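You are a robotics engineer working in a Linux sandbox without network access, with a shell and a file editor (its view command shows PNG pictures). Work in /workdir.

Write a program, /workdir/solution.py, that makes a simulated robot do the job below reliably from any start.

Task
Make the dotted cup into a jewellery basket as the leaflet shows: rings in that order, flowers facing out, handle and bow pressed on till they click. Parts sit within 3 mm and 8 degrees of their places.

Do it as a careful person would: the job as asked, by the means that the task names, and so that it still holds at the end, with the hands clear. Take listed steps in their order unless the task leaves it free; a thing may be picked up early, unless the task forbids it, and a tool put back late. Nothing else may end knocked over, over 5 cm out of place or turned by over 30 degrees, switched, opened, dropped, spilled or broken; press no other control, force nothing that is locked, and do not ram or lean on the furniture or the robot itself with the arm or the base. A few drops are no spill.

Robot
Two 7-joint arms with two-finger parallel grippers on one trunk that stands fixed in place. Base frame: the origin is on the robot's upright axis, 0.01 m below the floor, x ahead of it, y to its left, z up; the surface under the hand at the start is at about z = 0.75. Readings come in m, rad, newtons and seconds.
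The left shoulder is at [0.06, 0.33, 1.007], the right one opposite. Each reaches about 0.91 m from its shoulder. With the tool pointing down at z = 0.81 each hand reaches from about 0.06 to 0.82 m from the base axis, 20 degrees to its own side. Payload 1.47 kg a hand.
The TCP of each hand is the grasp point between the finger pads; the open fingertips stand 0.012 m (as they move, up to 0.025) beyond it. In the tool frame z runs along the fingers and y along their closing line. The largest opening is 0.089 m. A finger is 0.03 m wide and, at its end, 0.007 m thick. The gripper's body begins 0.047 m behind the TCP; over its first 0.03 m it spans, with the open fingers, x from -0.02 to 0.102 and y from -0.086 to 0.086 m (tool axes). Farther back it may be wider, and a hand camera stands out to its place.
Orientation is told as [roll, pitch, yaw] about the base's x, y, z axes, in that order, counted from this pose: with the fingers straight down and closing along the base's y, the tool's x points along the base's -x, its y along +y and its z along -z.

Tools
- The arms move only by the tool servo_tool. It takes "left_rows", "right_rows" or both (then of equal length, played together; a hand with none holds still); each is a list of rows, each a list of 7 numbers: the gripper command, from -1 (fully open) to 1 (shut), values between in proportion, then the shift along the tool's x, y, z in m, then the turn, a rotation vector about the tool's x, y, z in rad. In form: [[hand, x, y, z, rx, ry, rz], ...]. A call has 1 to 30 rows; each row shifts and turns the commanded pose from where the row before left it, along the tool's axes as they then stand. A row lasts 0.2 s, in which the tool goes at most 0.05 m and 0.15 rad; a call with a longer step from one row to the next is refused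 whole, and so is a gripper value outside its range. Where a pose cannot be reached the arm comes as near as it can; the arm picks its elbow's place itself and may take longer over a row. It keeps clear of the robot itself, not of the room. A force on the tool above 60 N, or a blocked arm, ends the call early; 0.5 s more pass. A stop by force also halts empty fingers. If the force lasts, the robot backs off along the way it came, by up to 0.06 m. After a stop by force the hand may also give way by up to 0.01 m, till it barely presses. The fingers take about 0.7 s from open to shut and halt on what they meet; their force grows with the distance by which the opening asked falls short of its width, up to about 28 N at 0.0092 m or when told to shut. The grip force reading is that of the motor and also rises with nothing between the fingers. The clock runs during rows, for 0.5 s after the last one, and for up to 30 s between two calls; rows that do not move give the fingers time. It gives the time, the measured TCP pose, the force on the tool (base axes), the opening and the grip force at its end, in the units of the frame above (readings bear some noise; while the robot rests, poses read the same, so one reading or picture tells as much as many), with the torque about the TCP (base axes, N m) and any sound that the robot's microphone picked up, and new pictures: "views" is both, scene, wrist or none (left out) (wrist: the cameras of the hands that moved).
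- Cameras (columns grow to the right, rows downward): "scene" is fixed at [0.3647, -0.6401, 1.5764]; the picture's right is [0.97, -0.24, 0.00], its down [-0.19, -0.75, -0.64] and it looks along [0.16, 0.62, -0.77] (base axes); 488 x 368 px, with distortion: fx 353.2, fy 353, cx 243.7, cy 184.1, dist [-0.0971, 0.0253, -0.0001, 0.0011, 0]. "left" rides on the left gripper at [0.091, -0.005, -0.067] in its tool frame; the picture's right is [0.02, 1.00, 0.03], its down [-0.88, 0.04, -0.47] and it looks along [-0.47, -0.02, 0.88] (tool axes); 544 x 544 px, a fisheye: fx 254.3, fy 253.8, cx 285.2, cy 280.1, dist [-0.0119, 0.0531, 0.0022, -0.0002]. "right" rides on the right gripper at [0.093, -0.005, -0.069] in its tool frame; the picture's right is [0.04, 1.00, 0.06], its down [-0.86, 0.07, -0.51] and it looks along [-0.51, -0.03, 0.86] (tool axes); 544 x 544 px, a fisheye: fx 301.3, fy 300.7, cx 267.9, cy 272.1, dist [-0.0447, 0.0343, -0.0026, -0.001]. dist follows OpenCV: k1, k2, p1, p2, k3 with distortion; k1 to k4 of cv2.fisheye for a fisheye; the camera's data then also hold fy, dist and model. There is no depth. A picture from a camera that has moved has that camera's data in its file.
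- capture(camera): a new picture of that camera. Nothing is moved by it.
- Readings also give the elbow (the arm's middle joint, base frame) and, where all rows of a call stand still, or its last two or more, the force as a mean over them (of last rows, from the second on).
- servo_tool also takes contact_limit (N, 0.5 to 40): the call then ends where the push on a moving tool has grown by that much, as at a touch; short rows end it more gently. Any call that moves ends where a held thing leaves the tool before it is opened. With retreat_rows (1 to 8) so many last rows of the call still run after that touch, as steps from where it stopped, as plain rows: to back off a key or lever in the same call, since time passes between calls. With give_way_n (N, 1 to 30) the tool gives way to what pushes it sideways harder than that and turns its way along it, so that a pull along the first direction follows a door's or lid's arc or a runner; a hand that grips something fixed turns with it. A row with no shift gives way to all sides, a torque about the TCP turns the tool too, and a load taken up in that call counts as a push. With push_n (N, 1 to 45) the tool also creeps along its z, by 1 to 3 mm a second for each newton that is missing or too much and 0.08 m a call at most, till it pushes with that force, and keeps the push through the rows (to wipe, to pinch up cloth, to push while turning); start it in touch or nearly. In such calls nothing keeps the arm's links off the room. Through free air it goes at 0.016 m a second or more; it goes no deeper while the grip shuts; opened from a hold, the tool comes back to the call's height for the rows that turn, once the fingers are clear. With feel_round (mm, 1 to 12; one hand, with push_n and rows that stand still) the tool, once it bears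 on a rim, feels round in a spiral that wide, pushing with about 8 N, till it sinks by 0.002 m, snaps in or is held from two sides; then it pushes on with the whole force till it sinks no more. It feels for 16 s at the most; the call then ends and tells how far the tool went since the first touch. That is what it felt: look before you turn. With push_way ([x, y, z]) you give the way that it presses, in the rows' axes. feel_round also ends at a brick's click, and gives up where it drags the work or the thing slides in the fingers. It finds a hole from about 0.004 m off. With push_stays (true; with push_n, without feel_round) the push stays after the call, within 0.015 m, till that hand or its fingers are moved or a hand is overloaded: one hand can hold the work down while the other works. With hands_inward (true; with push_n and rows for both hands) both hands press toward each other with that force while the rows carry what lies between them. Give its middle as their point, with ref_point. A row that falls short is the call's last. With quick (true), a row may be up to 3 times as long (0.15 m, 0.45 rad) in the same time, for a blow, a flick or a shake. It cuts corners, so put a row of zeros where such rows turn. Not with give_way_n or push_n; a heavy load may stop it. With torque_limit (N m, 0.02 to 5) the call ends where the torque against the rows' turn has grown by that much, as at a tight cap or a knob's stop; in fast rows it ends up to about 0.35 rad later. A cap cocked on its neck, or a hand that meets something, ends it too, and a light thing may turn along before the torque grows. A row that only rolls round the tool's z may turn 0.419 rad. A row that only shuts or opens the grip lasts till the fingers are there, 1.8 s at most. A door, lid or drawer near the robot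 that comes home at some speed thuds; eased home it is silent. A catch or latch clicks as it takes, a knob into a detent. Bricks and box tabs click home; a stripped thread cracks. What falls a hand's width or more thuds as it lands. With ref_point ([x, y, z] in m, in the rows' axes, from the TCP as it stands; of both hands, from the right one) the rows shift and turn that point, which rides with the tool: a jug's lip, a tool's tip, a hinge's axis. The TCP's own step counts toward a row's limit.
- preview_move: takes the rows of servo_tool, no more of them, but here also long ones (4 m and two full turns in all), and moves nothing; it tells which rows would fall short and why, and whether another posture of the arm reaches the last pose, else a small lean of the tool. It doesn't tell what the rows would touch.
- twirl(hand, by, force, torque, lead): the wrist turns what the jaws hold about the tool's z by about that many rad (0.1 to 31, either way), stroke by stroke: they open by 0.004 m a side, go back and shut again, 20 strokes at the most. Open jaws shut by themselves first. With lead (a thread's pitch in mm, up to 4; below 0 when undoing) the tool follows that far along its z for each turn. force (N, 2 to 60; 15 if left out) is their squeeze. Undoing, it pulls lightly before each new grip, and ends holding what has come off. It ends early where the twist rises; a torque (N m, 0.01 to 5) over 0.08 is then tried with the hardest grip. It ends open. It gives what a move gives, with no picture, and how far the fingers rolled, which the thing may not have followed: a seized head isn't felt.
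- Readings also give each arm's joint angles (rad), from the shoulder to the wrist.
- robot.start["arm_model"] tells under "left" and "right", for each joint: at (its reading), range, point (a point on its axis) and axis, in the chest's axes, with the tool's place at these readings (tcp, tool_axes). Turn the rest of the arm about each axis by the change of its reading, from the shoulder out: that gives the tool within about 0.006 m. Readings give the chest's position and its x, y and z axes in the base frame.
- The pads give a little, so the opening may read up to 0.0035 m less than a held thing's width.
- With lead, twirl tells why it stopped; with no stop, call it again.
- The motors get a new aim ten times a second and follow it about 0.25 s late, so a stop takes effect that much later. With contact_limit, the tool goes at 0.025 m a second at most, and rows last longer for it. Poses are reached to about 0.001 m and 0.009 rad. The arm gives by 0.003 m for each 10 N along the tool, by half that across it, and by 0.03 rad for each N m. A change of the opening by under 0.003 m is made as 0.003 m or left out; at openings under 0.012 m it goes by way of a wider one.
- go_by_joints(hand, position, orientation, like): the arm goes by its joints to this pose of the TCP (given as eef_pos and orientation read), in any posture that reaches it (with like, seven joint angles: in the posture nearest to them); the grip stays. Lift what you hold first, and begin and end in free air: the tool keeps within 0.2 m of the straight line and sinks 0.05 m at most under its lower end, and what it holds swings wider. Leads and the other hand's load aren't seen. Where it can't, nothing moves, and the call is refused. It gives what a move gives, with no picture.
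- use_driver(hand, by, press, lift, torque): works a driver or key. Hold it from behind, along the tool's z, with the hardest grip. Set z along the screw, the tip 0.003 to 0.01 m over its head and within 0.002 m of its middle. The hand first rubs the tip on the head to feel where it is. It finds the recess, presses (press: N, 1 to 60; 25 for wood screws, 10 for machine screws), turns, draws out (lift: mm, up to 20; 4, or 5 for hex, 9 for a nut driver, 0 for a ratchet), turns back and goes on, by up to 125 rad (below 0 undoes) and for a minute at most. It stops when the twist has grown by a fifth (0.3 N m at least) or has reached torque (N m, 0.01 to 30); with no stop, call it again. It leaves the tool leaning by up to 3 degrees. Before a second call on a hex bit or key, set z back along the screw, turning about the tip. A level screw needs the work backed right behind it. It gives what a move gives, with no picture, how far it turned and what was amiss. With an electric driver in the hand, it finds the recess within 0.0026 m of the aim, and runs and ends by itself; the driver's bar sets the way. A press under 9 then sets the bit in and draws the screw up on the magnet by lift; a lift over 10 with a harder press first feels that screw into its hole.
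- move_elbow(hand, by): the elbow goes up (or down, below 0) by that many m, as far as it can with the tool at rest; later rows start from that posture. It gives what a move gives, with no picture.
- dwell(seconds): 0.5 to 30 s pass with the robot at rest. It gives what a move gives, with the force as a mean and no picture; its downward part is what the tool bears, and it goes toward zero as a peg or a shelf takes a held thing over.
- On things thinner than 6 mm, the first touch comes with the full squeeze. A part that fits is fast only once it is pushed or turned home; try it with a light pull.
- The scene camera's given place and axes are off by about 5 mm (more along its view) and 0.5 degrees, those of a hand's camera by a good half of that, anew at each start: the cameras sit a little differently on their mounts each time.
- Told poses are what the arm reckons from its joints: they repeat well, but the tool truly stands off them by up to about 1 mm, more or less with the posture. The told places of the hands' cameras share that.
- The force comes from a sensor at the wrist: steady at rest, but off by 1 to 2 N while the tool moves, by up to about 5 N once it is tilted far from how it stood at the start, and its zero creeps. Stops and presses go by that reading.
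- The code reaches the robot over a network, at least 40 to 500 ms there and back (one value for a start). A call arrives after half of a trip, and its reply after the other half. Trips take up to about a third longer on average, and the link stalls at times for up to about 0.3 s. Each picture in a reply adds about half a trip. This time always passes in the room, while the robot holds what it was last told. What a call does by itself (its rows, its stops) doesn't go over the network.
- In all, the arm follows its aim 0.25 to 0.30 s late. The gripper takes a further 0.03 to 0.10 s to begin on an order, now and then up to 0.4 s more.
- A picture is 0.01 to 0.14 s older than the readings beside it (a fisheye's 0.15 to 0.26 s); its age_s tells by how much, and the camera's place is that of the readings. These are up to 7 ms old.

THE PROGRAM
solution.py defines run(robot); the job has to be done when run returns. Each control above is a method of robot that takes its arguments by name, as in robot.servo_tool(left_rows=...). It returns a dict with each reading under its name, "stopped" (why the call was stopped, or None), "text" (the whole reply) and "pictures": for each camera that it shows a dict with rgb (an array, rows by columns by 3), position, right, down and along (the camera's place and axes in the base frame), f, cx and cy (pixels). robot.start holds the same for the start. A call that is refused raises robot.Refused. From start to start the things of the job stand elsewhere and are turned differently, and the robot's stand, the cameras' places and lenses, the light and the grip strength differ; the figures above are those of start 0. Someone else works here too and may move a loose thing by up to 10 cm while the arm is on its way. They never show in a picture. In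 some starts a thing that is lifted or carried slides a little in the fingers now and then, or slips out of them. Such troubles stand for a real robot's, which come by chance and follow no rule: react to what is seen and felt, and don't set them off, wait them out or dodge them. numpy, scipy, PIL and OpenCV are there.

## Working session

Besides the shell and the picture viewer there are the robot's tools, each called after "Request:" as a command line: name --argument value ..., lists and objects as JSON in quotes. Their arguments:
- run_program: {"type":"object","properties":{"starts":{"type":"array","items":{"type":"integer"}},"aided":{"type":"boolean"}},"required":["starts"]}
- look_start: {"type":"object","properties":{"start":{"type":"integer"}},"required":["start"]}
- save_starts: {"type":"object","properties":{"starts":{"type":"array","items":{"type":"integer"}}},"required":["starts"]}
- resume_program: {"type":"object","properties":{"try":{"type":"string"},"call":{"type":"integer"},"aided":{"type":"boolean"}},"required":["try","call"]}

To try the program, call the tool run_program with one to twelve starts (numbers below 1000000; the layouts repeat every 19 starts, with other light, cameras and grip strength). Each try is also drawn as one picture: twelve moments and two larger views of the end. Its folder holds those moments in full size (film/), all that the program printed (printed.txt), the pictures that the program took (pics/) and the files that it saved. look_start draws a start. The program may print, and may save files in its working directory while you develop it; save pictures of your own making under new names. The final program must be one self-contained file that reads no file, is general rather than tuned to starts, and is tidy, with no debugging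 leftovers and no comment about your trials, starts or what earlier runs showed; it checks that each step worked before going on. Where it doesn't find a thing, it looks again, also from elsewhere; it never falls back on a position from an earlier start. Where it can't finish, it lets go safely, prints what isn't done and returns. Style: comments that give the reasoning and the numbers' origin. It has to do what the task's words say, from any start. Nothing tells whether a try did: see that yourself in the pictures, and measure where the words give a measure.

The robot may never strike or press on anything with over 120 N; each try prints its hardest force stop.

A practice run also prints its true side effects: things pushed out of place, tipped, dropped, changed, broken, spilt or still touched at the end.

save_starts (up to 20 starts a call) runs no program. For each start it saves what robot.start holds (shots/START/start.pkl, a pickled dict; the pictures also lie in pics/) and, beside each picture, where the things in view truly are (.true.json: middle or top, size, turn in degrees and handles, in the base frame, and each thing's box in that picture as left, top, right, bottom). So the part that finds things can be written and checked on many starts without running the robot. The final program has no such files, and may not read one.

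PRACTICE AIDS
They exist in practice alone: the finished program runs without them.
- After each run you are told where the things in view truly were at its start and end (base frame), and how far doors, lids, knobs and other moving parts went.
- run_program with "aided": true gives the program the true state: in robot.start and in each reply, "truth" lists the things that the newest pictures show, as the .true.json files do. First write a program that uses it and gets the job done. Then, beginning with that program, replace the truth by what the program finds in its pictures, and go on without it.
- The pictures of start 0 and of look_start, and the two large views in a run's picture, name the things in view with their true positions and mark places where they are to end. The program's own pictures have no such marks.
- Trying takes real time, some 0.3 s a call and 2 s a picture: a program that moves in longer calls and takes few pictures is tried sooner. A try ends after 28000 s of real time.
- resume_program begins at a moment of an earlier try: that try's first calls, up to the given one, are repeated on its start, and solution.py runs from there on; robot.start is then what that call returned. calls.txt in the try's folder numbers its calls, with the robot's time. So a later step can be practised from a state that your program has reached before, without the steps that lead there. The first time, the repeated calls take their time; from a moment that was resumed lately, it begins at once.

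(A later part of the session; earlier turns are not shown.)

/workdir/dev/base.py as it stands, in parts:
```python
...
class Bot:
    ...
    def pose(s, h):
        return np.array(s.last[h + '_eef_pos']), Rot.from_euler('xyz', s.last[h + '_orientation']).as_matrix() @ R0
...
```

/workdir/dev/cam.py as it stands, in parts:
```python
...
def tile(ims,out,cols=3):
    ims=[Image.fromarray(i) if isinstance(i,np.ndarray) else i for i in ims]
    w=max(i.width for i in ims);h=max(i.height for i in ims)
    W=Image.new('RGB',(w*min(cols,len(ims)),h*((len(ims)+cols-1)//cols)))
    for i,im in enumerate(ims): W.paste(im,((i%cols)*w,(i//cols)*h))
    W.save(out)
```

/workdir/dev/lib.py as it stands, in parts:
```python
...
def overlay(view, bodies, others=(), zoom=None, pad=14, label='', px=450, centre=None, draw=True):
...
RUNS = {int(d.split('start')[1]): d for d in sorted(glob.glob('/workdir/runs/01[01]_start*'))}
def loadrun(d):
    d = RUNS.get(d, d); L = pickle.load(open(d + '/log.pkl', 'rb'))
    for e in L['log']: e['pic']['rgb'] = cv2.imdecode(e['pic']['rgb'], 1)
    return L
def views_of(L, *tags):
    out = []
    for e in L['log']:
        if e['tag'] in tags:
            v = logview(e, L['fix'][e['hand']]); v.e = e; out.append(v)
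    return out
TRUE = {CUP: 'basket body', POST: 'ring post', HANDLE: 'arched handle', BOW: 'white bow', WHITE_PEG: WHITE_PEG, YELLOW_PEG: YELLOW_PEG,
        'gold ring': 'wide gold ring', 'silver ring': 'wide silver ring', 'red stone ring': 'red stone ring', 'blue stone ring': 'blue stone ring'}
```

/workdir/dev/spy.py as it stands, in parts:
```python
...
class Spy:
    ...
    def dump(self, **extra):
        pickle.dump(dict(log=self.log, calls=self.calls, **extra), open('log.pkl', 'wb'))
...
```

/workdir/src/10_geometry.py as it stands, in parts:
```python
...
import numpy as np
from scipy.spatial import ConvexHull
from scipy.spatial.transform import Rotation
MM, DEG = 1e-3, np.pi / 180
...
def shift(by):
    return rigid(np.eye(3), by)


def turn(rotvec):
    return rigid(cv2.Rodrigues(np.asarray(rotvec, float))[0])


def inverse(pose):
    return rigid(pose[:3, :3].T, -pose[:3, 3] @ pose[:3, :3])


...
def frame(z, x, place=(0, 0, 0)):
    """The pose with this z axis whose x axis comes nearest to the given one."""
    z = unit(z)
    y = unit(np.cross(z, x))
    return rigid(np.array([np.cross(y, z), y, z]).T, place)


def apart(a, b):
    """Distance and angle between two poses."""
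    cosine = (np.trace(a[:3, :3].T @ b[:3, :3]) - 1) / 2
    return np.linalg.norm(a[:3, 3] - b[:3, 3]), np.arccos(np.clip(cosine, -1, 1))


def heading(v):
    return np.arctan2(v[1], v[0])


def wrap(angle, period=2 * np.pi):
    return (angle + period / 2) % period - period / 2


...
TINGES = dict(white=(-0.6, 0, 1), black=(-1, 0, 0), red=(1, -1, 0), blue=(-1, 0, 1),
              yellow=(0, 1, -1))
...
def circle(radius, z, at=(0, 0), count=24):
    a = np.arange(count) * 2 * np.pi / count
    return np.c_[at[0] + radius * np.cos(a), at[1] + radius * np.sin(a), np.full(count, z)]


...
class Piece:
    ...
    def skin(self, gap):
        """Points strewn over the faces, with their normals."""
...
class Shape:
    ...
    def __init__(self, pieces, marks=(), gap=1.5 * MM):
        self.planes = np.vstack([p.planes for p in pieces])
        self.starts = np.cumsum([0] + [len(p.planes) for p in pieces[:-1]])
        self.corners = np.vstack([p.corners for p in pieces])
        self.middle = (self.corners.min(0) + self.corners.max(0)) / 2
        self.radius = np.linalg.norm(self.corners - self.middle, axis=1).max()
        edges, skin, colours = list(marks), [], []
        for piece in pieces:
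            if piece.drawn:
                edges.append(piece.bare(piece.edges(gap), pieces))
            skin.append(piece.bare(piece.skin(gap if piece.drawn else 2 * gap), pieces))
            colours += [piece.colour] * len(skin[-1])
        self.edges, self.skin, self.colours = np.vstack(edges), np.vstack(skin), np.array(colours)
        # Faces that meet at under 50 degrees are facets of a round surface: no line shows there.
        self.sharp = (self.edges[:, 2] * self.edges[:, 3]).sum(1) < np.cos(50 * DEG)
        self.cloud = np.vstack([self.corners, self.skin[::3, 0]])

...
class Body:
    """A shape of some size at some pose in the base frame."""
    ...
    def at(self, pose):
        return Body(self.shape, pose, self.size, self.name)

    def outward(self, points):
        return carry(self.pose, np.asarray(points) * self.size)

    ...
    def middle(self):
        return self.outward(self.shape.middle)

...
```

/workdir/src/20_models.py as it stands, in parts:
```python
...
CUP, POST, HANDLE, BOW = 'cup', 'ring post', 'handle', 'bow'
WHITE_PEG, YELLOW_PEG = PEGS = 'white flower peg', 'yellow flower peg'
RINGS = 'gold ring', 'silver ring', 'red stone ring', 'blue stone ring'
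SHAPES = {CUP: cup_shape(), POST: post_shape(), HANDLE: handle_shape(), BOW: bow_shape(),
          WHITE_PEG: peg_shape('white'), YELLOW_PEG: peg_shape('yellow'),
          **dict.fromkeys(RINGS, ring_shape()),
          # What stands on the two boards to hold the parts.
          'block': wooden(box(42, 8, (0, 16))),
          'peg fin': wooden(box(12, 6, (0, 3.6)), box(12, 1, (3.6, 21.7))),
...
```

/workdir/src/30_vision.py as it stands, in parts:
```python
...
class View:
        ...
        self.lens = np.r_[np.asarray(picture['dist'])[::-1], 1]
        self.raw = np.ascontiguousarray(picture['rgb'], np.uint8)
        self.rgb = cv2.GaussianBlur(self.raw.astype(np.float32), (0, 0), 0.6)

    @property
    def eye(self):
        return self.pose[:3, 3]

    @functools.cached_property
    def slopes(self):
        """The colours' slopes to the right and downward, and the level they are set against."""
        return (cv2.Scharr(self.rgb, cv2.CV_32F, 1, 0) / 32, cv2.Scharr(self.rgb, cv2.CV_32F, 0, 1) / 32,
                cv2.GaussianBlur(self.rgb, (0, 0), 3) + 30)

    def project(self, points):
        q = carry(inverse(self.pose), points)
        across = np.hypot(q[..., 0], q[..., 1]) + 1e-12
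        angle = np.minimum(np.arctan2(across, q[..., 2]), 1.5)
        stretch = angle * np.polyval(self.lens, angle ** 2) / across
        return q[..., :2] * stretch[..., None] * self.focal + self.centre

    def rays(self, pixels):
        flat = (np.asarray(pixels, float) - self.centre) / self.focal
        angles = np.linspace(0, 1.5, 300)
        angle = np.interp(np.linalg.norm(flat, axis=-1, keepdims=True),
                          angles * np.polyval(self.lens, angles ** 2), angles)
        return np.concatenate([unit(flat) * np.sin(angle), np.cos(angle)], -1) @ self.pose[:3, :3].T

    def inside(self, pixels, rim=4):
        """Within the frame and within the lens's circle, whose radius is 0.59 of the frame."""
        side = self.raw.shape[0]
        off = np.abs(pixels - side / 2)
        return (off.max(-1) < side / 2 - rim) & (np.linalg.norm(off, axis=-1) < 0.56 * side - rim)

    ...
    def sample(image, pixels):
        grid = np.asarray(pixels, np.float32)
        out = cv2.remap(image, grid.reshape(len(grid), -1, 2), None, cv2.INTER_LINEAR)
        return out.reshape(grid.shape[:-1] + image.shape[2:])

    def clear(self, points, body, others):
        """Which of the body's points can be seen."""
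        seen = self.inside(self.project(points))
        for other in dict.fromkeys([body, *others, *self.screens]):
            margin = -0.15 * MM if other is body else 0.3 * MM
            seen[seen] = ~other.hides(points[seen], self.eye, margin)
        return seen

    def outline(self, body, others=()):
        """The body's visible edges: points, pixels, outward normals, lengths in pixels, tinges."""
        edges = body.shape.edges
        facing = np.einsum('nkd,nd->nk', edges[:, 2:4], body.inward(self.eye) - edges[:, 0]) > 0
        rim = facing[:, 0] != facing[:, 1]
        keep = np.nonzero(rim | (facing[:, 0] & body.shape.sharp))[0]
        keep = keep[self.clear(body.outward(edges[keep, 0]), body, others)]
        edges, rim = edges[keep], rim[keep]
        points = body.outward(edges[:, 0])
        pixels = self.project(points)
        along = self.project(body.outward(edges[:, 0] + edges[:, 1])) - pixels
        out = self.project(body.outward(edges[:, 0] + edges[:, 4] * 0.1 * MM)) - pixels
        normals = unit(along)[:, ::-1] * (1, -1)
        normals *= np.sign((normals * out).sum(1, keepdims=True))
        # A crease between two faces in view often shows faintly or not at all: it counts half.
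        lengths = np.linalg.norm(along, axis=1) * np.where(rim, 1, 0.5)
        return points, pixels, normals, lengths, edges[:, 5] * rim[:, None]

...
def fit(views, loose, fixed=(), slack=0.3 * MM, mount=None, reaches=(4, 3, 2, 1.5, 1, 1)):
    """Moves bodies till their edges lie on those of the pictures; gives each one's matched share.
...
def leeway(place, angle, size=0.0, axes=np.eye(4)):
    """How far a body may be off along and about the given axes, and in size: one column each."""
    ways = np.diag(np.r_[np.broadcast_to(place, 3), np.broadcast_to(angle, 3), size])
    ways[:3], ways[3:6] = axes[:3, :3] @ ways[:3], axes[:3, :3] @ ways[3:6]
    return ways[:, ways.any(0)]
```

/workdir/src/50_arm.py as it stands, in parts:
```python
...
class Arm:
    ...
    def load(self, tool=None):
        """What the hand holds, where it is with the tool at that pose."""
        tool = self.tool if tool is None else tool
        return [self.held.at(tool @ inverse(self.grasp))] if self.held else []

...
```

View /workdir/tmp/a.png

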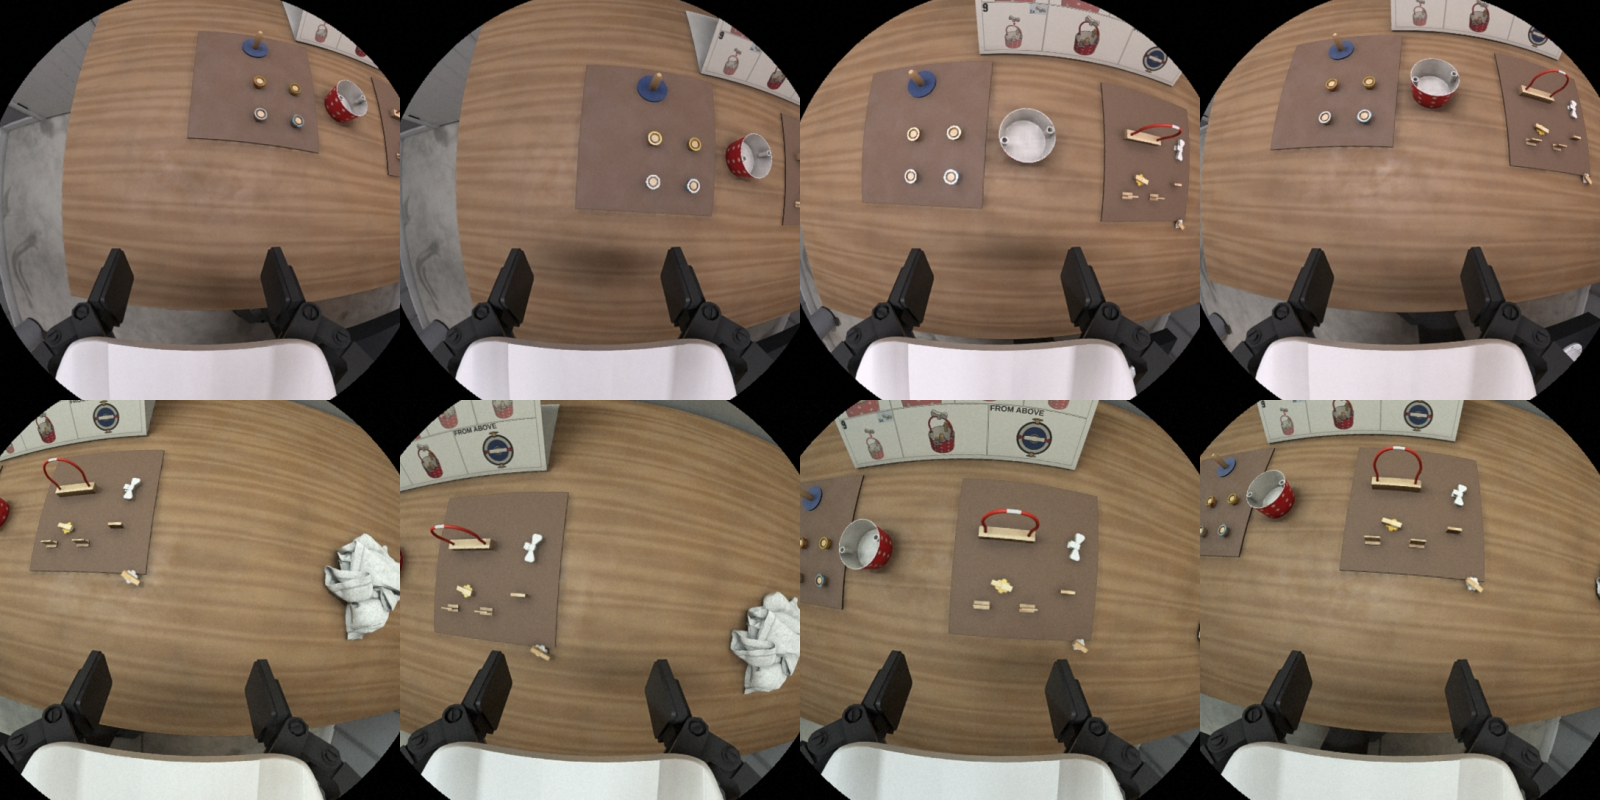

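```bash
cd /workdir && cat > tmp/a.py <<'EOF'
exec(open('/workdir/dev/lib.py').read())
ims=[]
for s in sorted(RUNS)[:20]:
    L=loadrun(s); vs=views_of(L,'survey')
    v=vs[6] if len(vs)>6 else vs[-1]
    im=Image.fromarray(cv2.resize(v.raw[40:380,60:540],(384,272),interpolation=cv2.INTER_AREA)); ImageDraw.Draw(im).text((3,3),str(s),fill=(0,255,0)); ims.append(im)
tile(ims,'tmp/a.png',4)
EOF
python3 tmp/a.py
```

```text
(no output)
```

View /workdir/tmp/a.png

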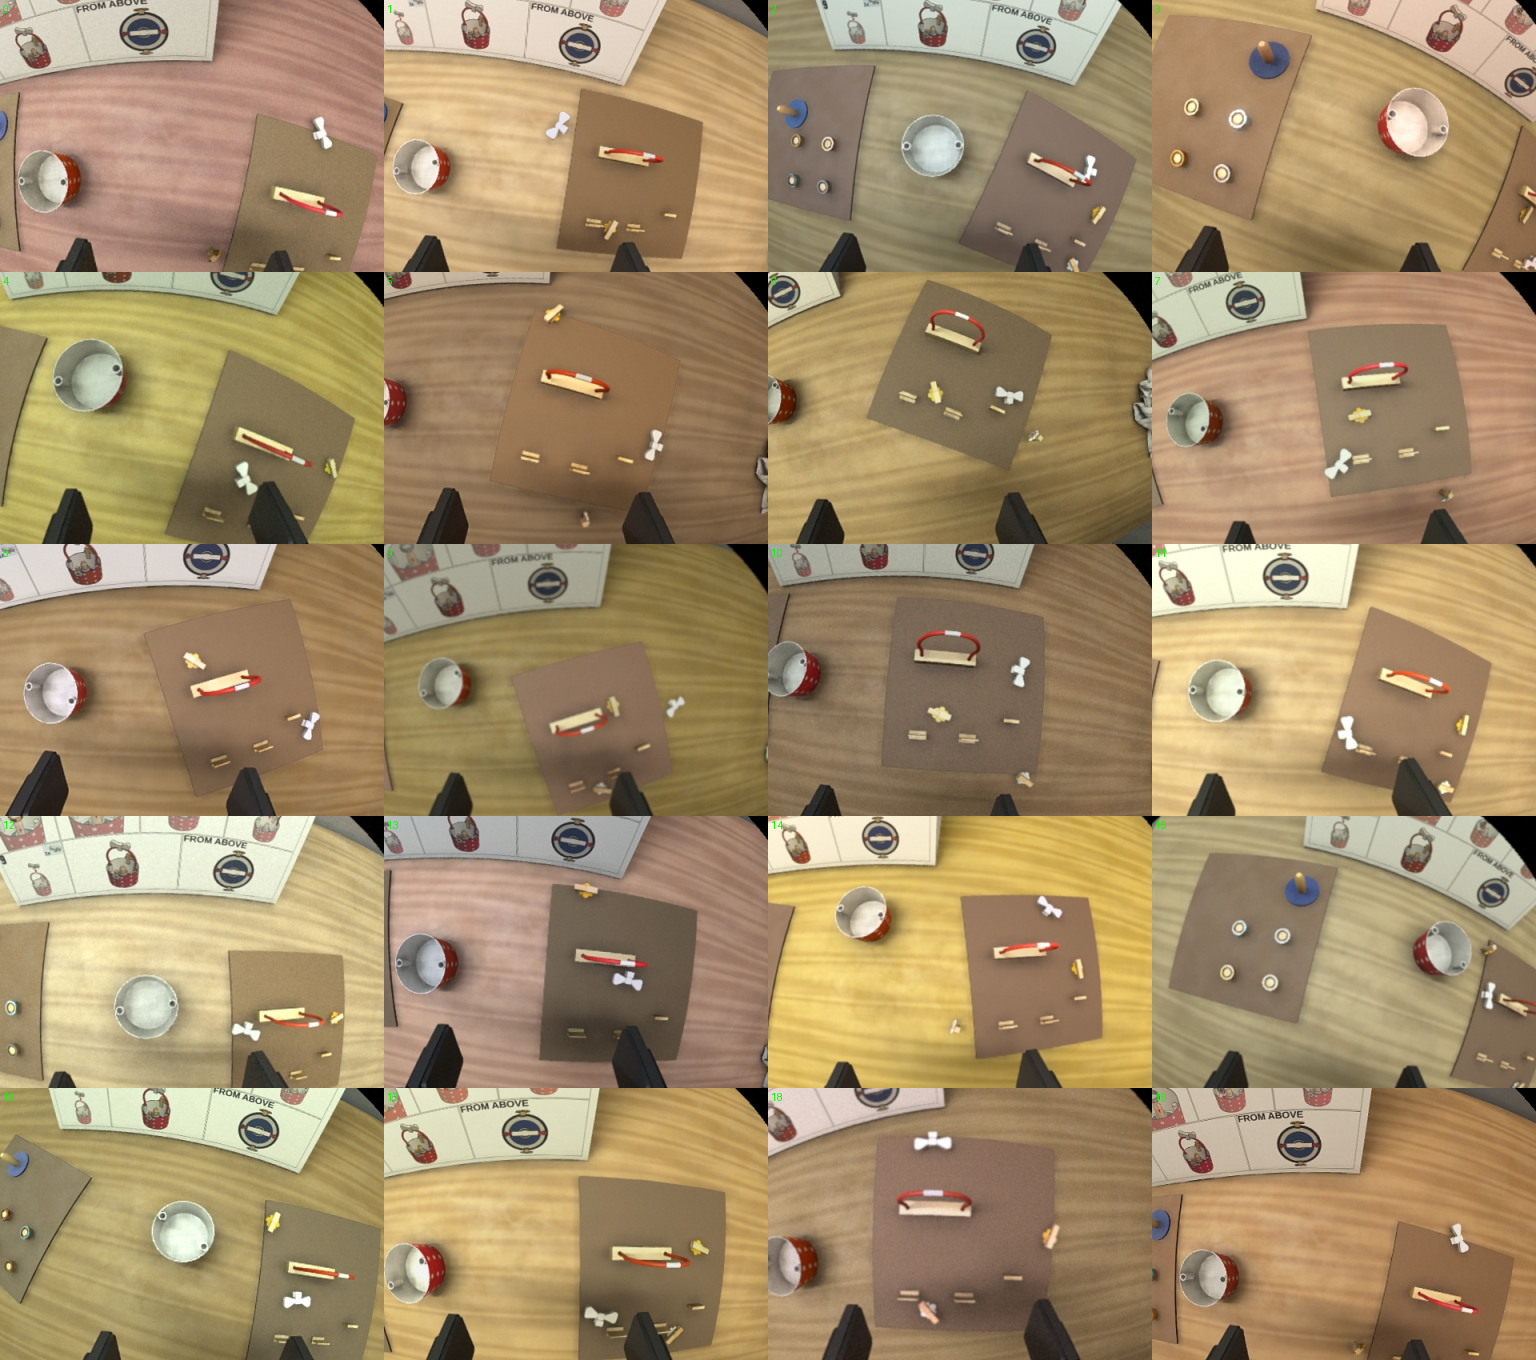

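```bash
cd /workdir && cat > tmp/a.py <<'EOF'
exec(open('/workdir/dev/lib.py').read())
ims=[]
for s in [9,10,11,12,13,14,15,16,17,18,19,22,24]:
    L=loadrun(s)
    for n in (WHITE_PEG,YELLOW_PEG,BOW):
        vs=views_of(L,TRUE[n])
        for v in (vs+vs)[:2]:
            t=v.e['truth'][TRUE[n]]
            ims.append(overlay(v,[Body(SHAPES[RINGS[0]],shift(t['centre']),2.0)],px=128,pad=8,draw=False,label='%d %d'%(s,t['tilt'])))
tile(ims,'tmp/a.png',12)
EOF
python3 tmp/a.py
```

```text
(no output)
```

View /workdir/tmp/a.png

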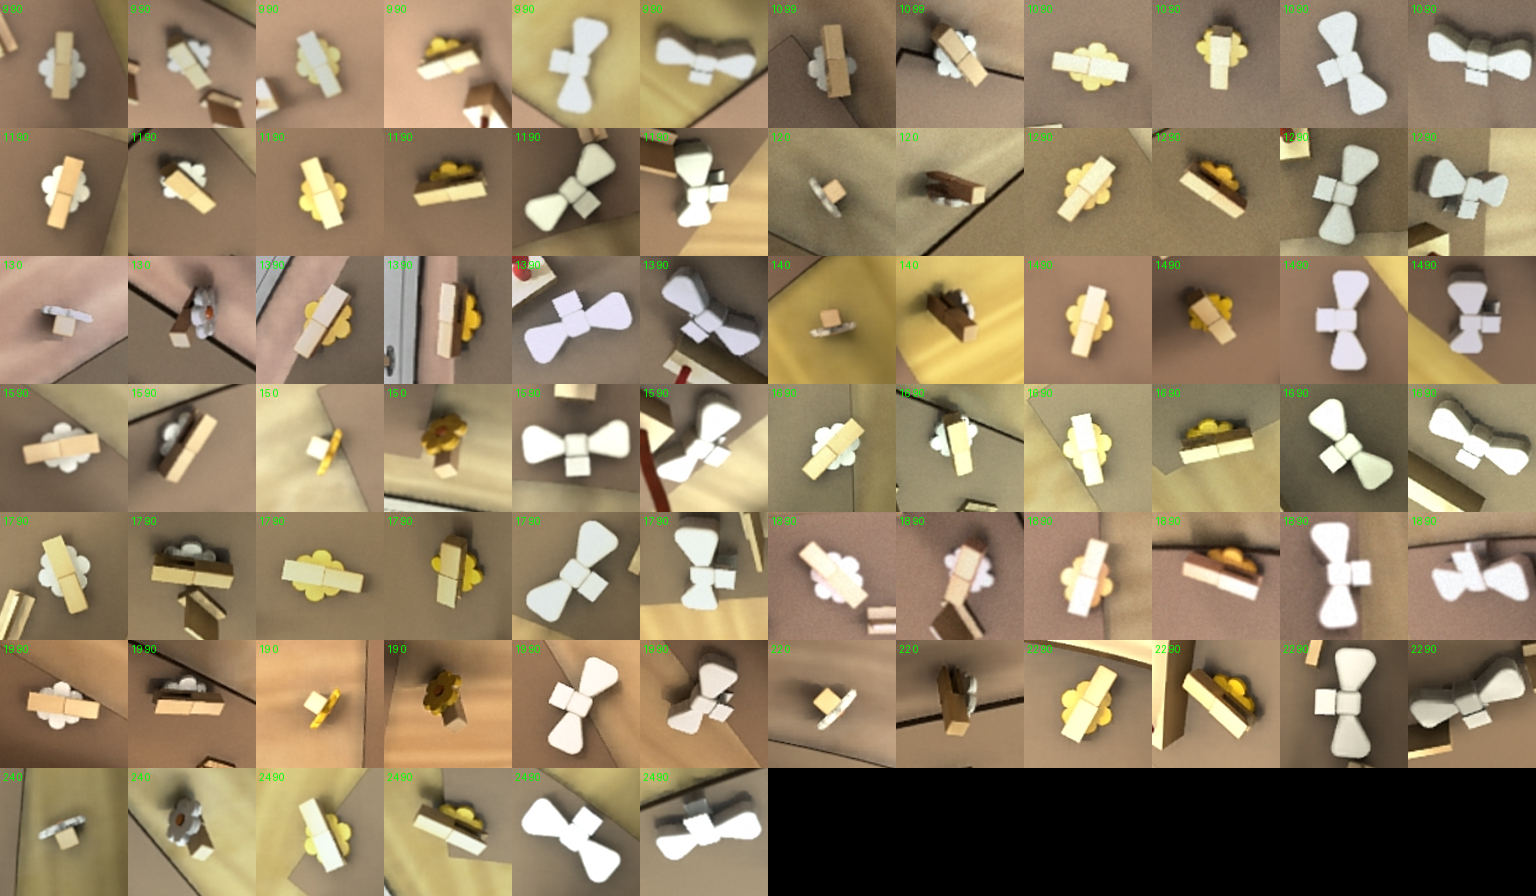

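```bash
cd /workdir && python3 - <<'EOF'
import re
p='src/30_vision.py'; s=open(p).read()
s=s.replace('''    def project(self, points):
        q = carry''','''    @functools.cached_property
    def grain(self):
        """Which way the edges run, as cosine and sine of twice the angle; near 0 where none is."""
        right, down = (slope / self.slopes[2] for slope in self.slopes[:2])
        uu, vv, uv = (right ** 2).sum(2), (down ** 2).sum(2), (right * down).sum(2)
        norm = cv2.dilate(uu + vv, np.ones((5, 5))) + 0.03 ** 2
        return cv2.GaussianBlur(np.dstack([(uu - vv) / norm, 2 * uv / norm]), (0, 0), 0.8)

    def tinge(self, colour):
        return np.log(self.rgb + 12) @ np.float32(TINGES[colour])

    def project(self, points):
        q = carry''')
open(p,'w').write(s)
EOF
cat > src/40_finding.py <<'EOF'


# ---------------------------------------------------------------- finding things in pictures

# How each thing may rest: which way is down in its own axes, and after how many degrees of turn
# about the vertical it looks the same again (0: it is round).
RESTS = {CUP: [(-Z, 180)], POST: [(-Z, 0), (X + 0.53 * Z, 360)], HANDLE: [(-Z, 180), (Y, 360)],
         BOW: [(Y, 360), (-Z, 180), (Z, 180), (X, 360)], 'stud': [(-Z, 0)],
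         **dict.fromkeys(PEGS, [(down, 360) for down in (Y, -Z, -Y, Z, X - Y, -X - Y)]),
         **dict.fromkeys(RINGS, [(-Z, 0)]),
         **dict.fromkeys(('block', 'peg fin', 'bow fin'), [(-Z, 180)])}
COLOURS = {CUP: 'white', POST: 'blue', HANDLE: 'red', BOW: 'white', WHITE_PEG: 'white',
           YELLOW_PEG: 'yellow'}


def resting(name, spot, size):
    """The thing in all its resting poses, turned in steps that move its far end by 4 mm."""
    shape = SHAPES[name]
    for down, period in RESTS[name]:
        lie = inverse(frame(-down, X if abs(down[0]) < 0.9 else Z))
        for yaw in np.linspace(0, period * DEG, int(period * DEG * shape.radius / (4 * MM)) + 1, False):
            body = Body(shape, turn(Z * yaw) @ lie, size, name)
            yield body.at(shift(spot - np.r_[body.middle[:2], body.bottom]) @ body.pose)


def colour_contrast(views, body, others=()):
    """How well the body's coloured parts stand out in that colour from all around: -1 to 1."""
    colour, shape, contrasts = COLOURS.get(body.name), body.shape, []
    for view in views if colour in shape.colours else ():
        seen = view.clear(body.outward(shape.skin[:, 0]), body, others)
        own = view.project(body.outward(shape.skin[seen & (shape.colours == colour), 0]))
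        if len(own) > 5:
            around = (own[:, None] + circle(0.2 * np.ptp(own, axis=0).max() + 2, 0, count=6)[:, :2]).reshape(-1, 2)
            around = around[cKDTree(own).query(around)[0] > 0.08 * np.ptp(own, axis=0).max() + 1]
            on, off = (view.sample(view.tinge(colour), pixels) for pixels in (own, around))
            contrasts.append(np.tanh((on[:, None] - off) / 0.2).mean())
    return np.mean(contrasts) if contrasts else 0


def seek(views, guesses, span, rises=(0,), others=(), play=None, keep=8):
    """The best fit among the guesses, each slid by up to span and raised by each of the rises."""
    steps = np.arange(-span, span + MM, 1.2 * MM)
    offsets = np.array(list(itertools.product(steps, steps, rises)), np.float32)
    ranked = []
    for guess in guesses:
        score, total = np.zeros(len(offsets)), 20
        for view in views:
            points, pixels, normals, lengths, _ = view.outline(guess, others)
            if len(points):
                moves = (view.project(points + MM * np.eye(3)[:, None]) - pixels) / MM
                slid = (offsets @ moves.reshape(3, -1).astype(np.float32)).reshape(len(offsets), -1, 2) + pixels.astype(np.float32)
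                u, v = normals.T
                wanted = np.c_[u * u - v * v, 2 * u * v] * lengths[:, None]
                score += view.sample(view.grain, slid).reshape(len(offsets), -1) @ wanted.ravel().astype(np.float32)
                total += lengths.sum()
        ranked.append((score.max() / total ** 0.7, guess.at(shift(offsets[score.argmax()]) @ guess.pose)))
    fitted = []
    for rank, (_, body) in enumerate(sorted(ranked, key=lambda pair: -pair[0])[:keep]):
        body.share = fit(views, {body: leeway(2 * MM, (4 * DEG, 4 * DEG, 8 * DEG)) if play is None else play}, others, 0.5 * MM, reaches=(3, 2, 1.5, 1, 1))[0]
        body.contrast = colour_contrast(views, body, others)
        body.rank = rank
        body.length = sum(view.outline(body, others)[3].sum() for view in views)
        fitted.append(body)
    return fitted
EOF
sed -i 's/from scipy.spatial import ConvexHull/from scipy.spatial import ConvexHull, cKDTree/' src/10_geometry.py
cat > tmp/cal.py <<'EOF'
exec(open('/workdir/dev/lib.py').read())
out={}
for s in sorted(RUNS):
    L=loadrun(s); out[s]={}
    t=[e for e in L['log'] if e['tag']=='survey'][-1]['truth']['basket body']
    sizes=[]
    for h in ('left','right'):
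        vs=[v for v in views_of(L,'survey','fingers','basket body') if v.e['hand']==h and np.allclose(v.e['truth']['basket body']['centre'],t['centre'])]
        cup=Body(SHAPES[CUP],shift([*t['centre'][:2],t['foot_top_z'][0]])@turn(Z*t['yaw']*DEG),t['size'][0]/0.078,CUP)
        p0=vs[0].pose
        fit(vs,{cup:leeway(3*MM,(0,0,2*DEG),0.01)},slack=1.5*MM)
        sc=fit(vs,{cup:leeway(3*MM,(0,0,2*DEG),0.01)},mount=leeway(3*MM,0.5*DEG))
        d=inverse(p0)@vs[0].pose; out[s][h]=L['fix'][h]@d
        sizes.append((cup.size,cup.pose[2,3],*cup.pose[:2,3],sc[0]))
    print(s,t['size'][0]/0.078,t['foot_top_z'][0],t['centre'][:2],np.array(sizes).ravel())
pickle.dump(out,open('tmp/fixes.pkl','wb'))
EOF
python3 tmp/cal.py
```

```text
0 0.9615384615384615 0.749 [0.631, 0.037] [0.9719 0.7502 0.6319 0.0369 0.5442 0.9674 0.7501 0.6316 0.0373 0.637 ]
1 0.9487179487179487 0.732 [0.668, 0.041] [0.9522 0.7326 0.6688 0.0404 0.5907 0.948  0.732  0.6699 0.0395 0.62  ]
2 1.0 0.733 [0.689, -0.093] [ 1.0107  0.7352  0.6891 -0.0915  0.5882  1.0126  0.7316  0.6893 -0.0936  0.7024]
3 1.064102564102564 0.733 [0.717, -0.238] [ 1.0803  0.7341  0.7174 -0.2366  0.5664  1.0694  0.733   0.717  -0.2384  0.6867]
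4 1.076923076923077 0.749 [0.712, -0.04] [ 1.0842  0.7506  0.7121 -0.0387  0.6727  1.0863  0.749   0.7129 -0.0401  0.6382]
5 1.0 0.731 [0.685, 0.124] [1.0146 0.7321 0.6859 0.1225 0.5882 1.009  0.7313 0.6844 0.1245 0.6357]
6 0.9487179487179487 0.741 [0.713, 0.106] [0.9588 0.7412 0.7133 0.1063 0.5235 0.9457 0.7402 0.7125 0.1053 0.6078]
7 0.9615384615384615 0.735 [0.711, 0.067] [0.9794 0.7349 0.7116 0.0672 0.5233 0.9717 0.7338 0.7129 0.0667 0.6012]
8 0.9358974358974358 0.739 [0.645, 0.005] [0.9531 0.7394 0.6458 0.0051 0.5611 0.9498 0.7405 0.6472 0.0053 0.6243]
9 0.923076923076923 0.733 [0.693, 0.028] [0.9365 0.7322 0.6927 0.0284 0.6499 0.9526 0.7327 0.693  0.0283 0.5109]
10 1.0128205128205128 0.738 [0.722, 0.083] [1.016  0.7367 0.7224 0.0833 0.6636 1.0185 0.7358 0.721  0.0822 0.6404]
11 0.9615384615384615 0.746 [0.684, -0.013] [ 0.9731  0.7474  0.6847 -0.0129  0.6231  0.9713  0.745   0.6844 -0.0133  0.6874]
12 0.9743589743589743 0.737 [0.644, -0.107] [ 0.969   0.7397  0.6465 -0.1057  0.5844  0.9754  0.7367  0.6455 -0.1066  0.6983]
13 1.0384615384615385 0.736 [0.656, 0.042] [1.0457 0.7352 0.6559 0.0423 0.6637 1.0431 0.7353 0.6567 0.0427 0.6246]
14 0.9487179487179487 0.735 [0.779, -0.019] [ 0.9649  0.7372  0.7789 -0.0181  0.5778  0.9561  0.735   0.7791 -0.0181  0.6644]
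15 1.0256410256410258 0.74 [0.748, -0.297] [ 1.0335  0.7403  0.7488 -0.2935  0.5757  1.03    0.7385  0.7485 -0.2978  0.6359]
16 0.9743589743589743 0.735 [0.708, -0.108] [ 0.987   0.7364  0.7079 -0.1073  0.5449  0.9785  0.7346  0.708  -0.1079  0.6978]
17 1.076923076923077 0.746 [0.62, 0.084] [1.0786 0.7457 0.6206 0.0841 0.6936 1.0872 0.7459 0.6209 0.0835 0.6389]
18 1.0512820512820513 0.749 [0.634, 0.096] [1.0523 0.7481 0.6343 0.0963 0.6613 1.0577 0.7487 0.6338 0.0961 0.5567]
19 0.9615384615384615 0.749 [0.631, 0.037] [0.9689 0.7476 0.6319 0.0379 0.6433 0.9673 0.7494 0.6318 0.0377 0.6597]
22 1.064102564102564 0.733 [0.717, -0.238] [ 1.0703  0.7349  0.7165 -0.2361  0.6535  1.0701  0.7333  0.7173 -0.2388  0.7274]
24 1.0 0.731 [0.685, 0.124] [1.0118 0.7313 0.6846 0.1249 0.5663 1.0119 0.7318 0.6843 0.1235 0.5884]
```

```bash
cd /workdir && cat >> dev/lib.py <<'EOF'
def loadfixed(s):
    L = loadrun(s); L['fix'] = pickle.load(open('/workdir/tmp/fixes.pkl', 'rb'))[s]
    t = [e for e in L['log'] if e['tag'] == 'survey'][-1]['truth']; L['truth'] = t
    L['table'] = t['basket body']['foot_top_z'][0]; L['size'] = t['trim board']['size'][1] / 0.26
    return L
def pmap(f, xs):
    import multiprocessing as mp
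    cv2.setNumThreads(1)
    with mp.get_context('fork').Pool(2) as p: return p.map(f, xs, 1)
EOF
sed -i '1i import os; os.environ["OMP_NUM_THREADS"]=os.environ["OPENBLAS_NUM_THREADS"]="1"' dev/lib.py
cat > tmp/a.py <<'EOF'
exec(open('/workdir/dev/lib.py').read())
def one(s):
    L=loadfixed(s); ims=[]; txt=[]; rng=np.random.default_rng(s)
    for n in (WHITE_PEG,YELLOW_PEG,BOW):
        vs=views_of(L,TRUE[n]); t=vs[-1].e['truth'][TRUE[n]]; t0=time.time()
        spot=np.r_[t['centre'][:2]+rng.uniform(-.007,.007,2),L['table']]
        f=seek(vs,list(resting(n,spot,L['size'])),0.012,(0,0.0025,0.005))
        f.sort(key=lambda b:-(b.share+0.3*b.contrast)); b=f[0]
        o=[x for x in f if apart(x.pose,b.pose)[1]>0.4][:1]
        txt.append('%2d %-6s '%(s,n[:6])+' | '.join('r%d sh %.2f c %.2f L%d tilt %3.0f dyaw %4.0f'%(b.rank,b.share,b.contrast,b.length,np.arccos(b.pose[2,2])/DEG-t['tilt'],wrap(heading(b.pose[:3,0])-t['yaw']*DEG)/DEG) for b in [b]+o)+' %.1fs'%(time.time()-t0))
        for v in (vs+vs)[:2]: ims.append(overlay(v,[b],px=128,pad=8,label='%d'%s))
    return ims,txt
r=pmap(one,[9,10,11,12,13,14,15,16,17,18,19,22,24])
print('\n'.join(sum([x[1] for x in r],[]))); tile(sum([x[0] for x in r],[]),'tmp/a.png',12)
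EOF
python3 tmp/a.py
```

```text
 9 white  r4 sh 0.67 c 0.71 L574 tilt   1 dyaw  180 | r1 sh 0.55 c 0.76 L611 tilt   5 dyaw   -0 1.4s
 9 yellow r1 sh 0.62 c 0.66 L551 tilt   1 dyaw  180 | r4 sh 0.47 c 0.68 L586 tilt  -1 dyaw   -1 1.6s
 9 bow    r2 sh 0.65 c 0.77 L537 tilt  -1 dyaw -180 | r5 sh 0.39 c 0.68 L600 tilt  81 dyaw -170 1.1s
10 white  r1 sh 0.71 c 0.71 L742 tilt  -1 dyaw -180 | r2 sh 0.50 c 0.64 L725 tilt  -8 dyaw   -0 1.5s
10 yellow r0 sh 0.73 c 0.76 L673 tilt   1 dyaw -180 | r1 sh 0.59 c 0.76 L675 tilt   3 dyaw    0 1.5s
10 bow    r5 sh 0.72 c 0.72 L609 tilt  -1 dyaw -180 | r1 sh 0.46 c 0.42 L668 tilt  -1 dyaw    0 1.0s
11 white  r2 sh 0.74 c 0.89 L667 tilt   1 dyaw  179 | r5 sh 0.60 c 0.87 L675 tilt  -1 dyaw   -1 1.4s
11 yellow r0 sh 0.73 c 0.91 L707 tilt   0 dyaw  180 | r1 sh 0.56 c 0.89 L693 tilt  -1 dyaw   -0 1.5s
11 bow    r1 sh 0.63 c 0.74 L653 tilt  -1 dyaw  179 | r4 sh 0.40 c 0.42 L667 tilt   0 dyaw   -1 1.0s
12 white  r0 sh 0.70 c 0.41 L467 tilt   1 dyaw -179 | r4 sh 0.54 c 0.52 L530 tilt 179 dyaw    1 1.5s
12 yellow r0 sh 0.68 c 0.82 L645 tilt   1 dyaw -180 | r6 sh 0.52 c 0.83 L636 tilt  -2 dyaw    1 1.5s
12 bow    r0 sh 0.62 c 0.68 L622 tilt  -1 dyaw  180 | r3 sh 0.40 c 0.33 L621 tilt   0 dyaw    0 1.1s
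13 white  r0 sh 0.66 c 0.58 L470 tilt   1 dyaw  180 | r2 sh 0.49 c 0.55 L556 tilt 178 dyaw   -1 1.5s
13 yellow r0 sh 0.71 c 0.94 L687 tilt  -0 dyaw -179 | r1 sh 0.58 c 0.94 L662 tilt  -1 dyaw   -1 1.8s
13 bow    r2 sh 0.71 c 0.85 L628 tilt   0 dyaw  180 | r5 sh 0.43 c 0.80 L641 tilt  86 dyaw -178 1.2s
14 white  r1 sh 0.67 c 0.54 L441 tilt   1 dyaw -180 | r4 sh 0.51 c 0.58 L490 tilt 179 dyaw    0 1.6s
14 yellow r0 sh 0.76 c 0.89 L608 tilt   0 dyaw -180 | r2 sh 0.59 c 0.79 L680 tilt  -2 dyaw   -0 1.7s
14 bow    r0 sh 0.65 c 0.84 L607 tilt  -1 dyaw -179 | r1 sh 0.42 c 0.49 L604 tilt   0 dyaw    0 1.1s
15 white  r1 sh 0.67 c 0.79 L626 tilt   1 dyaw -180 | r7 sh 0.52 c 0.80 L631 tilt  -2 dyaw   -0 1.5s
15 yellow r2 sh 0.67 c 0.94 L439 tilt   1 dyaw  180 | r7 sh 0.49 c 0.87 L522 tilt 179 dyaw    0 1.5s
15 bow    r0 sh 0.65 c 0.65 L611 tilt   1 dyaw  179 | r7 sh 0.36 c 0.69 L645 tilt  86 dyaw  179 1.1s
16 white  r6 sh 0.77 c 0.79 L688 tilt   1 dyaw -180 | r1 sh 0.64 c 0.79 L632 tilt   1 dyaw    1 1.5s
16 yellow r0 sh 0.65 c 0.68 L633 tilt   0 dyaw  180 | r1 sh 0.45 c 0.68 L645 tilt  -2 dyaw   -1 1.6s
16 bow    r0 sh 0.75 c 0.71 L614 tilt   0 dyaw -179 | r1 sh 0.47 c 0.65 L631 tilt  89 dyaw  179 1.2s
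17 white  r0 sh 0.73 c 0.80 L695 tilt   1 dyaw  179 | r1 sh 0.56 c 0.74 L688 tilt  -1 dyaw   -0 1.5s
17 yellow r0 sh 0.76 c 0.95 L675 tilt   1 dyaw  180 | r2 sh 0.57 c 0.88 L726 tilt  -5 dyaw    1 1.5s
17 bow    r3 sh 0.63 c 0.71 L691 tilt  -1 dyaw  180 | r1 sh 0.41 c 0.51 L681 tilt   0 dyaw   -0 1.1s
18 white  r0 sh 0.61 c 0.68 L682 tilt   1 dyaw  180 | r1 sh 0.50 c 0.72 L755 tilt   5 dyaw   -1 1.5s
18 yellow r3 sh 0.67 c 0.76 L723 tilt   1 dyaw  180 | r1 sh 0.48 c 0.74 L719 tilt  -2 dyaw    0 1.5s
18 bow    r0 sh 0.59 c 0.76 L643 tilt   0 dyaw  180 | r2 sh 0.37 c 0.59 L646 tilt   0 dyaw    0 1.3s
19 white  r0 sh 0.71 c 0.89 L645 tilt   1 dyaw  180 | r1 sh 0.56 c 0.86 L623 tilt  -1 dyaw    0 1.6s
19 yellow r0 sh 0.69 c 0.94 L469 tilt   0 dyaw -180 | r1 sh 0.56 c 0.92 L545 tilt 179 dyaw   -1 1.7s
19 bow    r2 sh 0.68 c 0.77 L613 tilt   1 dyaw -180 | r5 sh 0.35 c 0.77 L611 tilt  86 dyaw    1 1.1s
22 white  r2 sh 0.71 c 0.60 L562 tilt   0 dyaw -179 | r1 sh 0.53 c 0.58 L642 tilt 179 dyaw    1 1.6s
22 yellow r5 sh 0.79 c 0.95 L756 tilt   0 dyaw -180 | r1 sh 0.54 c 0.93 L751 tilt  -1 dyaw    0 1.5s
22 bow    r1 sh 0.71 c 0.73 L697 tilt   1 dyaw  179 | r2 sh 0.42 c 0.71 L716 tilt  88 dyaw  179 1.1s
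24 white  r7 sh 0.62 c 0.53 L480 tilt   2 dyaw  180 | r6 sh 0.36 c 0.35 L558 tilt 179 dyaw   -8 1.5s
24 yellow r3 sh 0.68 c 0.86 L780 tilt  -1 dyaw  179 | r7 sh 0.50 c 0.86 L763 tilt  -2 dyaw    0 1.4s
24 bow    r0 sh 0.65 c 0.79 L686 tilt  -0 dyaw -180 | r2 sh 0.45 c 0.59 L625 tilt   2 dyaw    0 1.1s
```

```bash
cd /workdir && python3 - <<'EOF'
p='src/10_geometry.py'; s=open(p).read()
s=s.replace('''        self.planes = np.vstack([p.planes for p in pieces])
''','''        self.pieces, self.planes = pieces, np.vstack([p.planes for p in pieces])
''')
open(p,'w').write(s)
p='src/30_vision.py'; s=open(p).read()
s=s.replace('''    def outline(self, body, others=()):''','''    def unexplained(self, bodies):
        """A mask of the picture without the hands and these bodies."""
        mask = self.inside(np.indices(self.raw.shape[:2]).T).astype(np.float32)
        for body in [*bodies, *self.screens]:
            for piece in body.shape.pieces:
                corners = body.outward(piece.corners)
                if ((corners - self.eye) @ self.pose[:3, 2]).max() > 0.02:
                    cv2.fillConvexPoly(mask, cv2.convexHull(self.project(corners).astype(np.int32)), 0)
        return cv2.erode(mask, np.ones((7, 7)))

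    def outline(self, body, others=()):''')
open(p,'w').write(s)
EOF
cat > tmp/b.py <<'EOF'
exec(open('/workdir/dev/lib.py').read())
CELL=0.002
GROUND=np.stack(np.meshgrid(np.arange(0.2,1.0,CELL),np.arange(-0.75,0.6,CELL),0,indexing='ij'),-1)[:,:,0]
def blur(a,s): return cv2.GaussianBlur(a,(0,0),s)
def corners(v):
    right,down=(s/v.slopes[2] for s in v.slopes[:2])
    uu,vv,uv=(blur(a.sum(2),3) for a in (right**2,down**2,right*down))
    low=(uu+vv-np.hypot(uu-vv,2*uv))/2
    return np.sqrt(np.maximum(low-np.median(low),0))
def cue(vs,z,f,known=()):
    tot=0;W=1e-3
    for v in vs:
        P=GROUND+Z*z; px=v.project(P); w=v.sample(v.unexplained(known),px)*(0.3/np.linalg.norm(P-v.eye,axis=2))**4
        tot=tot+w*f(v,px);W=W+w
    return tot/(W+0.1)
def hat(c,r):
    def f(v,px):
        t=blur(v.sample(v.tinge(c),px),0.7); k=int(r/CELL)*2+1
        return blur(np.minimum(cv2.morphologyEx(t,cv2.MORPH_TOPHAT,np.ones((k,k))),1),r/CELL/4)
    return f
def one(s):
    L=loadrun(s); vs=views_of(L,'survey'); T=vs[-1].e['truth']; z=T['basket body']['foot_top_z'][0]; ims=[]
    for f,g in((lambda v,px:v.sample(corners(v),px),2000),(hat('white',0.02),700),(hat('yellow',0.02),700)):
        m=cue(vs,z+0.012,f); im=cv2.applyColorMap(np.clip(m*g,0,255).astype(np.uint8),cv2.COLORMAP_INFERNO)[...,::-1].copy()
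        for n in PEGS:
            c=T[n]['centre']; cv2.circle(im,(int((c[1]+.75)/CELL),int((c[0]-.2)/CELL)),14,(0,255,0) if n==WHITE_PEG else (0,200,255),1)
        ims.append(im[60:,:560][::-1,::-1].copy())
    return ims
t0=time.time(); tile(sum(pmap(one,[0,5,9,14]),[]),'tmp/a.png',3); print(time.time()-t0)
EOF
python3 tmp/b.py
```

```text
multiprocessing.pool.RemoteTraceback: 
"""
Traceback (most recent call last):
  File "/workdir/tmp/b.py", line 24, in one
    m=cue(vs,z+0.012,f); im=cv2.applyColorMap(np.clip(m*g,0,255).astype(np.uint8),cv2.COLORMAP_INFERNO)[...,::-1].copy()
  File "/workdir/tmp/b.py", line 13, in cue
    P=GROUND+Z*z; px=v.project(P); w=v.sample(v.unexplained(known),px)*(0.3/np.linalg.norm(P-v.eye,axis=2))**4
                                              ~~~~~~~~~~~~~^^^^^^^
  File "/workdir/src/30_vision.py", line 79, in unexplained
    cv2.fillConvexPoly(mask, cv2.convexHull(self.project(corners).astype(np.int32)), 0)
    ~~~~~~~~~~~~~~~~~~^^^^^^^^^^^^^^^^^^^^^^^^^^^^^^^^^^^^^^^^^^^^^^^^^^^^^^^^^^^^^^^^^
cv2.error: OpenCV(4.12.0) :-1: error: (-5:Bad argument) in function 'fillConvexPoly'
> Overload resolution failed:
>  - Layout of the output array img is incompatible with cv::Mat
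>  - Expected Ptr<cv::UMat> for argument 'img'

"""

The above exception was the direct cause of the following exception:

Traceback (most recent call last):
  File "/workdir/tmp/b.py", line 29, in <module>
    t0=time.time(); tile(sum(pmap(one,[0,5,9,14]),[]),'tmp/a.png',3); print(time.time()-t0)
                             ~~~~^^^^^^^^^^^^^^^^
  File "<string>", line 99, in pmap
cv2.error: OpenCV(4.12.0) :-1: error: (-5:Bad argument) in function 'fillConvexPoly'
> Overload resolution failed:
>  - Layout of the output array img is incompatible with cv::Mat
>  - Expected Ptr<cv::UMat> for argument 'img'
```

View /workdir/tmp/a.png

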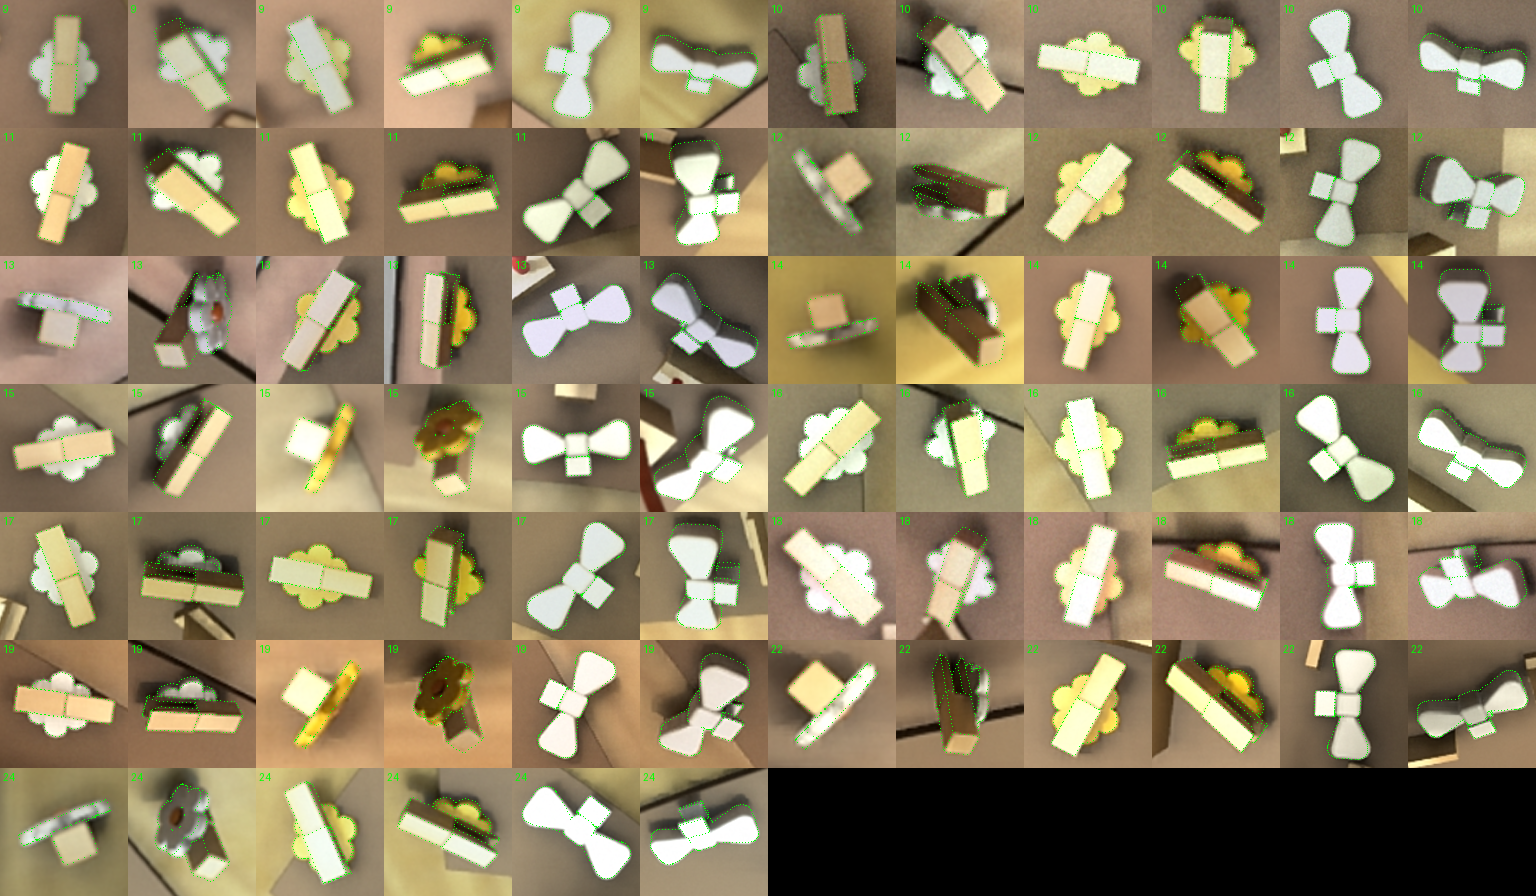

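```bash
cd /workdir && sed -i "s/\.T)\.astype(np.float32)$/.T).astype(np.float32, 'C')/" src/30_vision.py && python3 tmp/b.py 2>&1 | tail -3
```

```text
4.056833028793335
```

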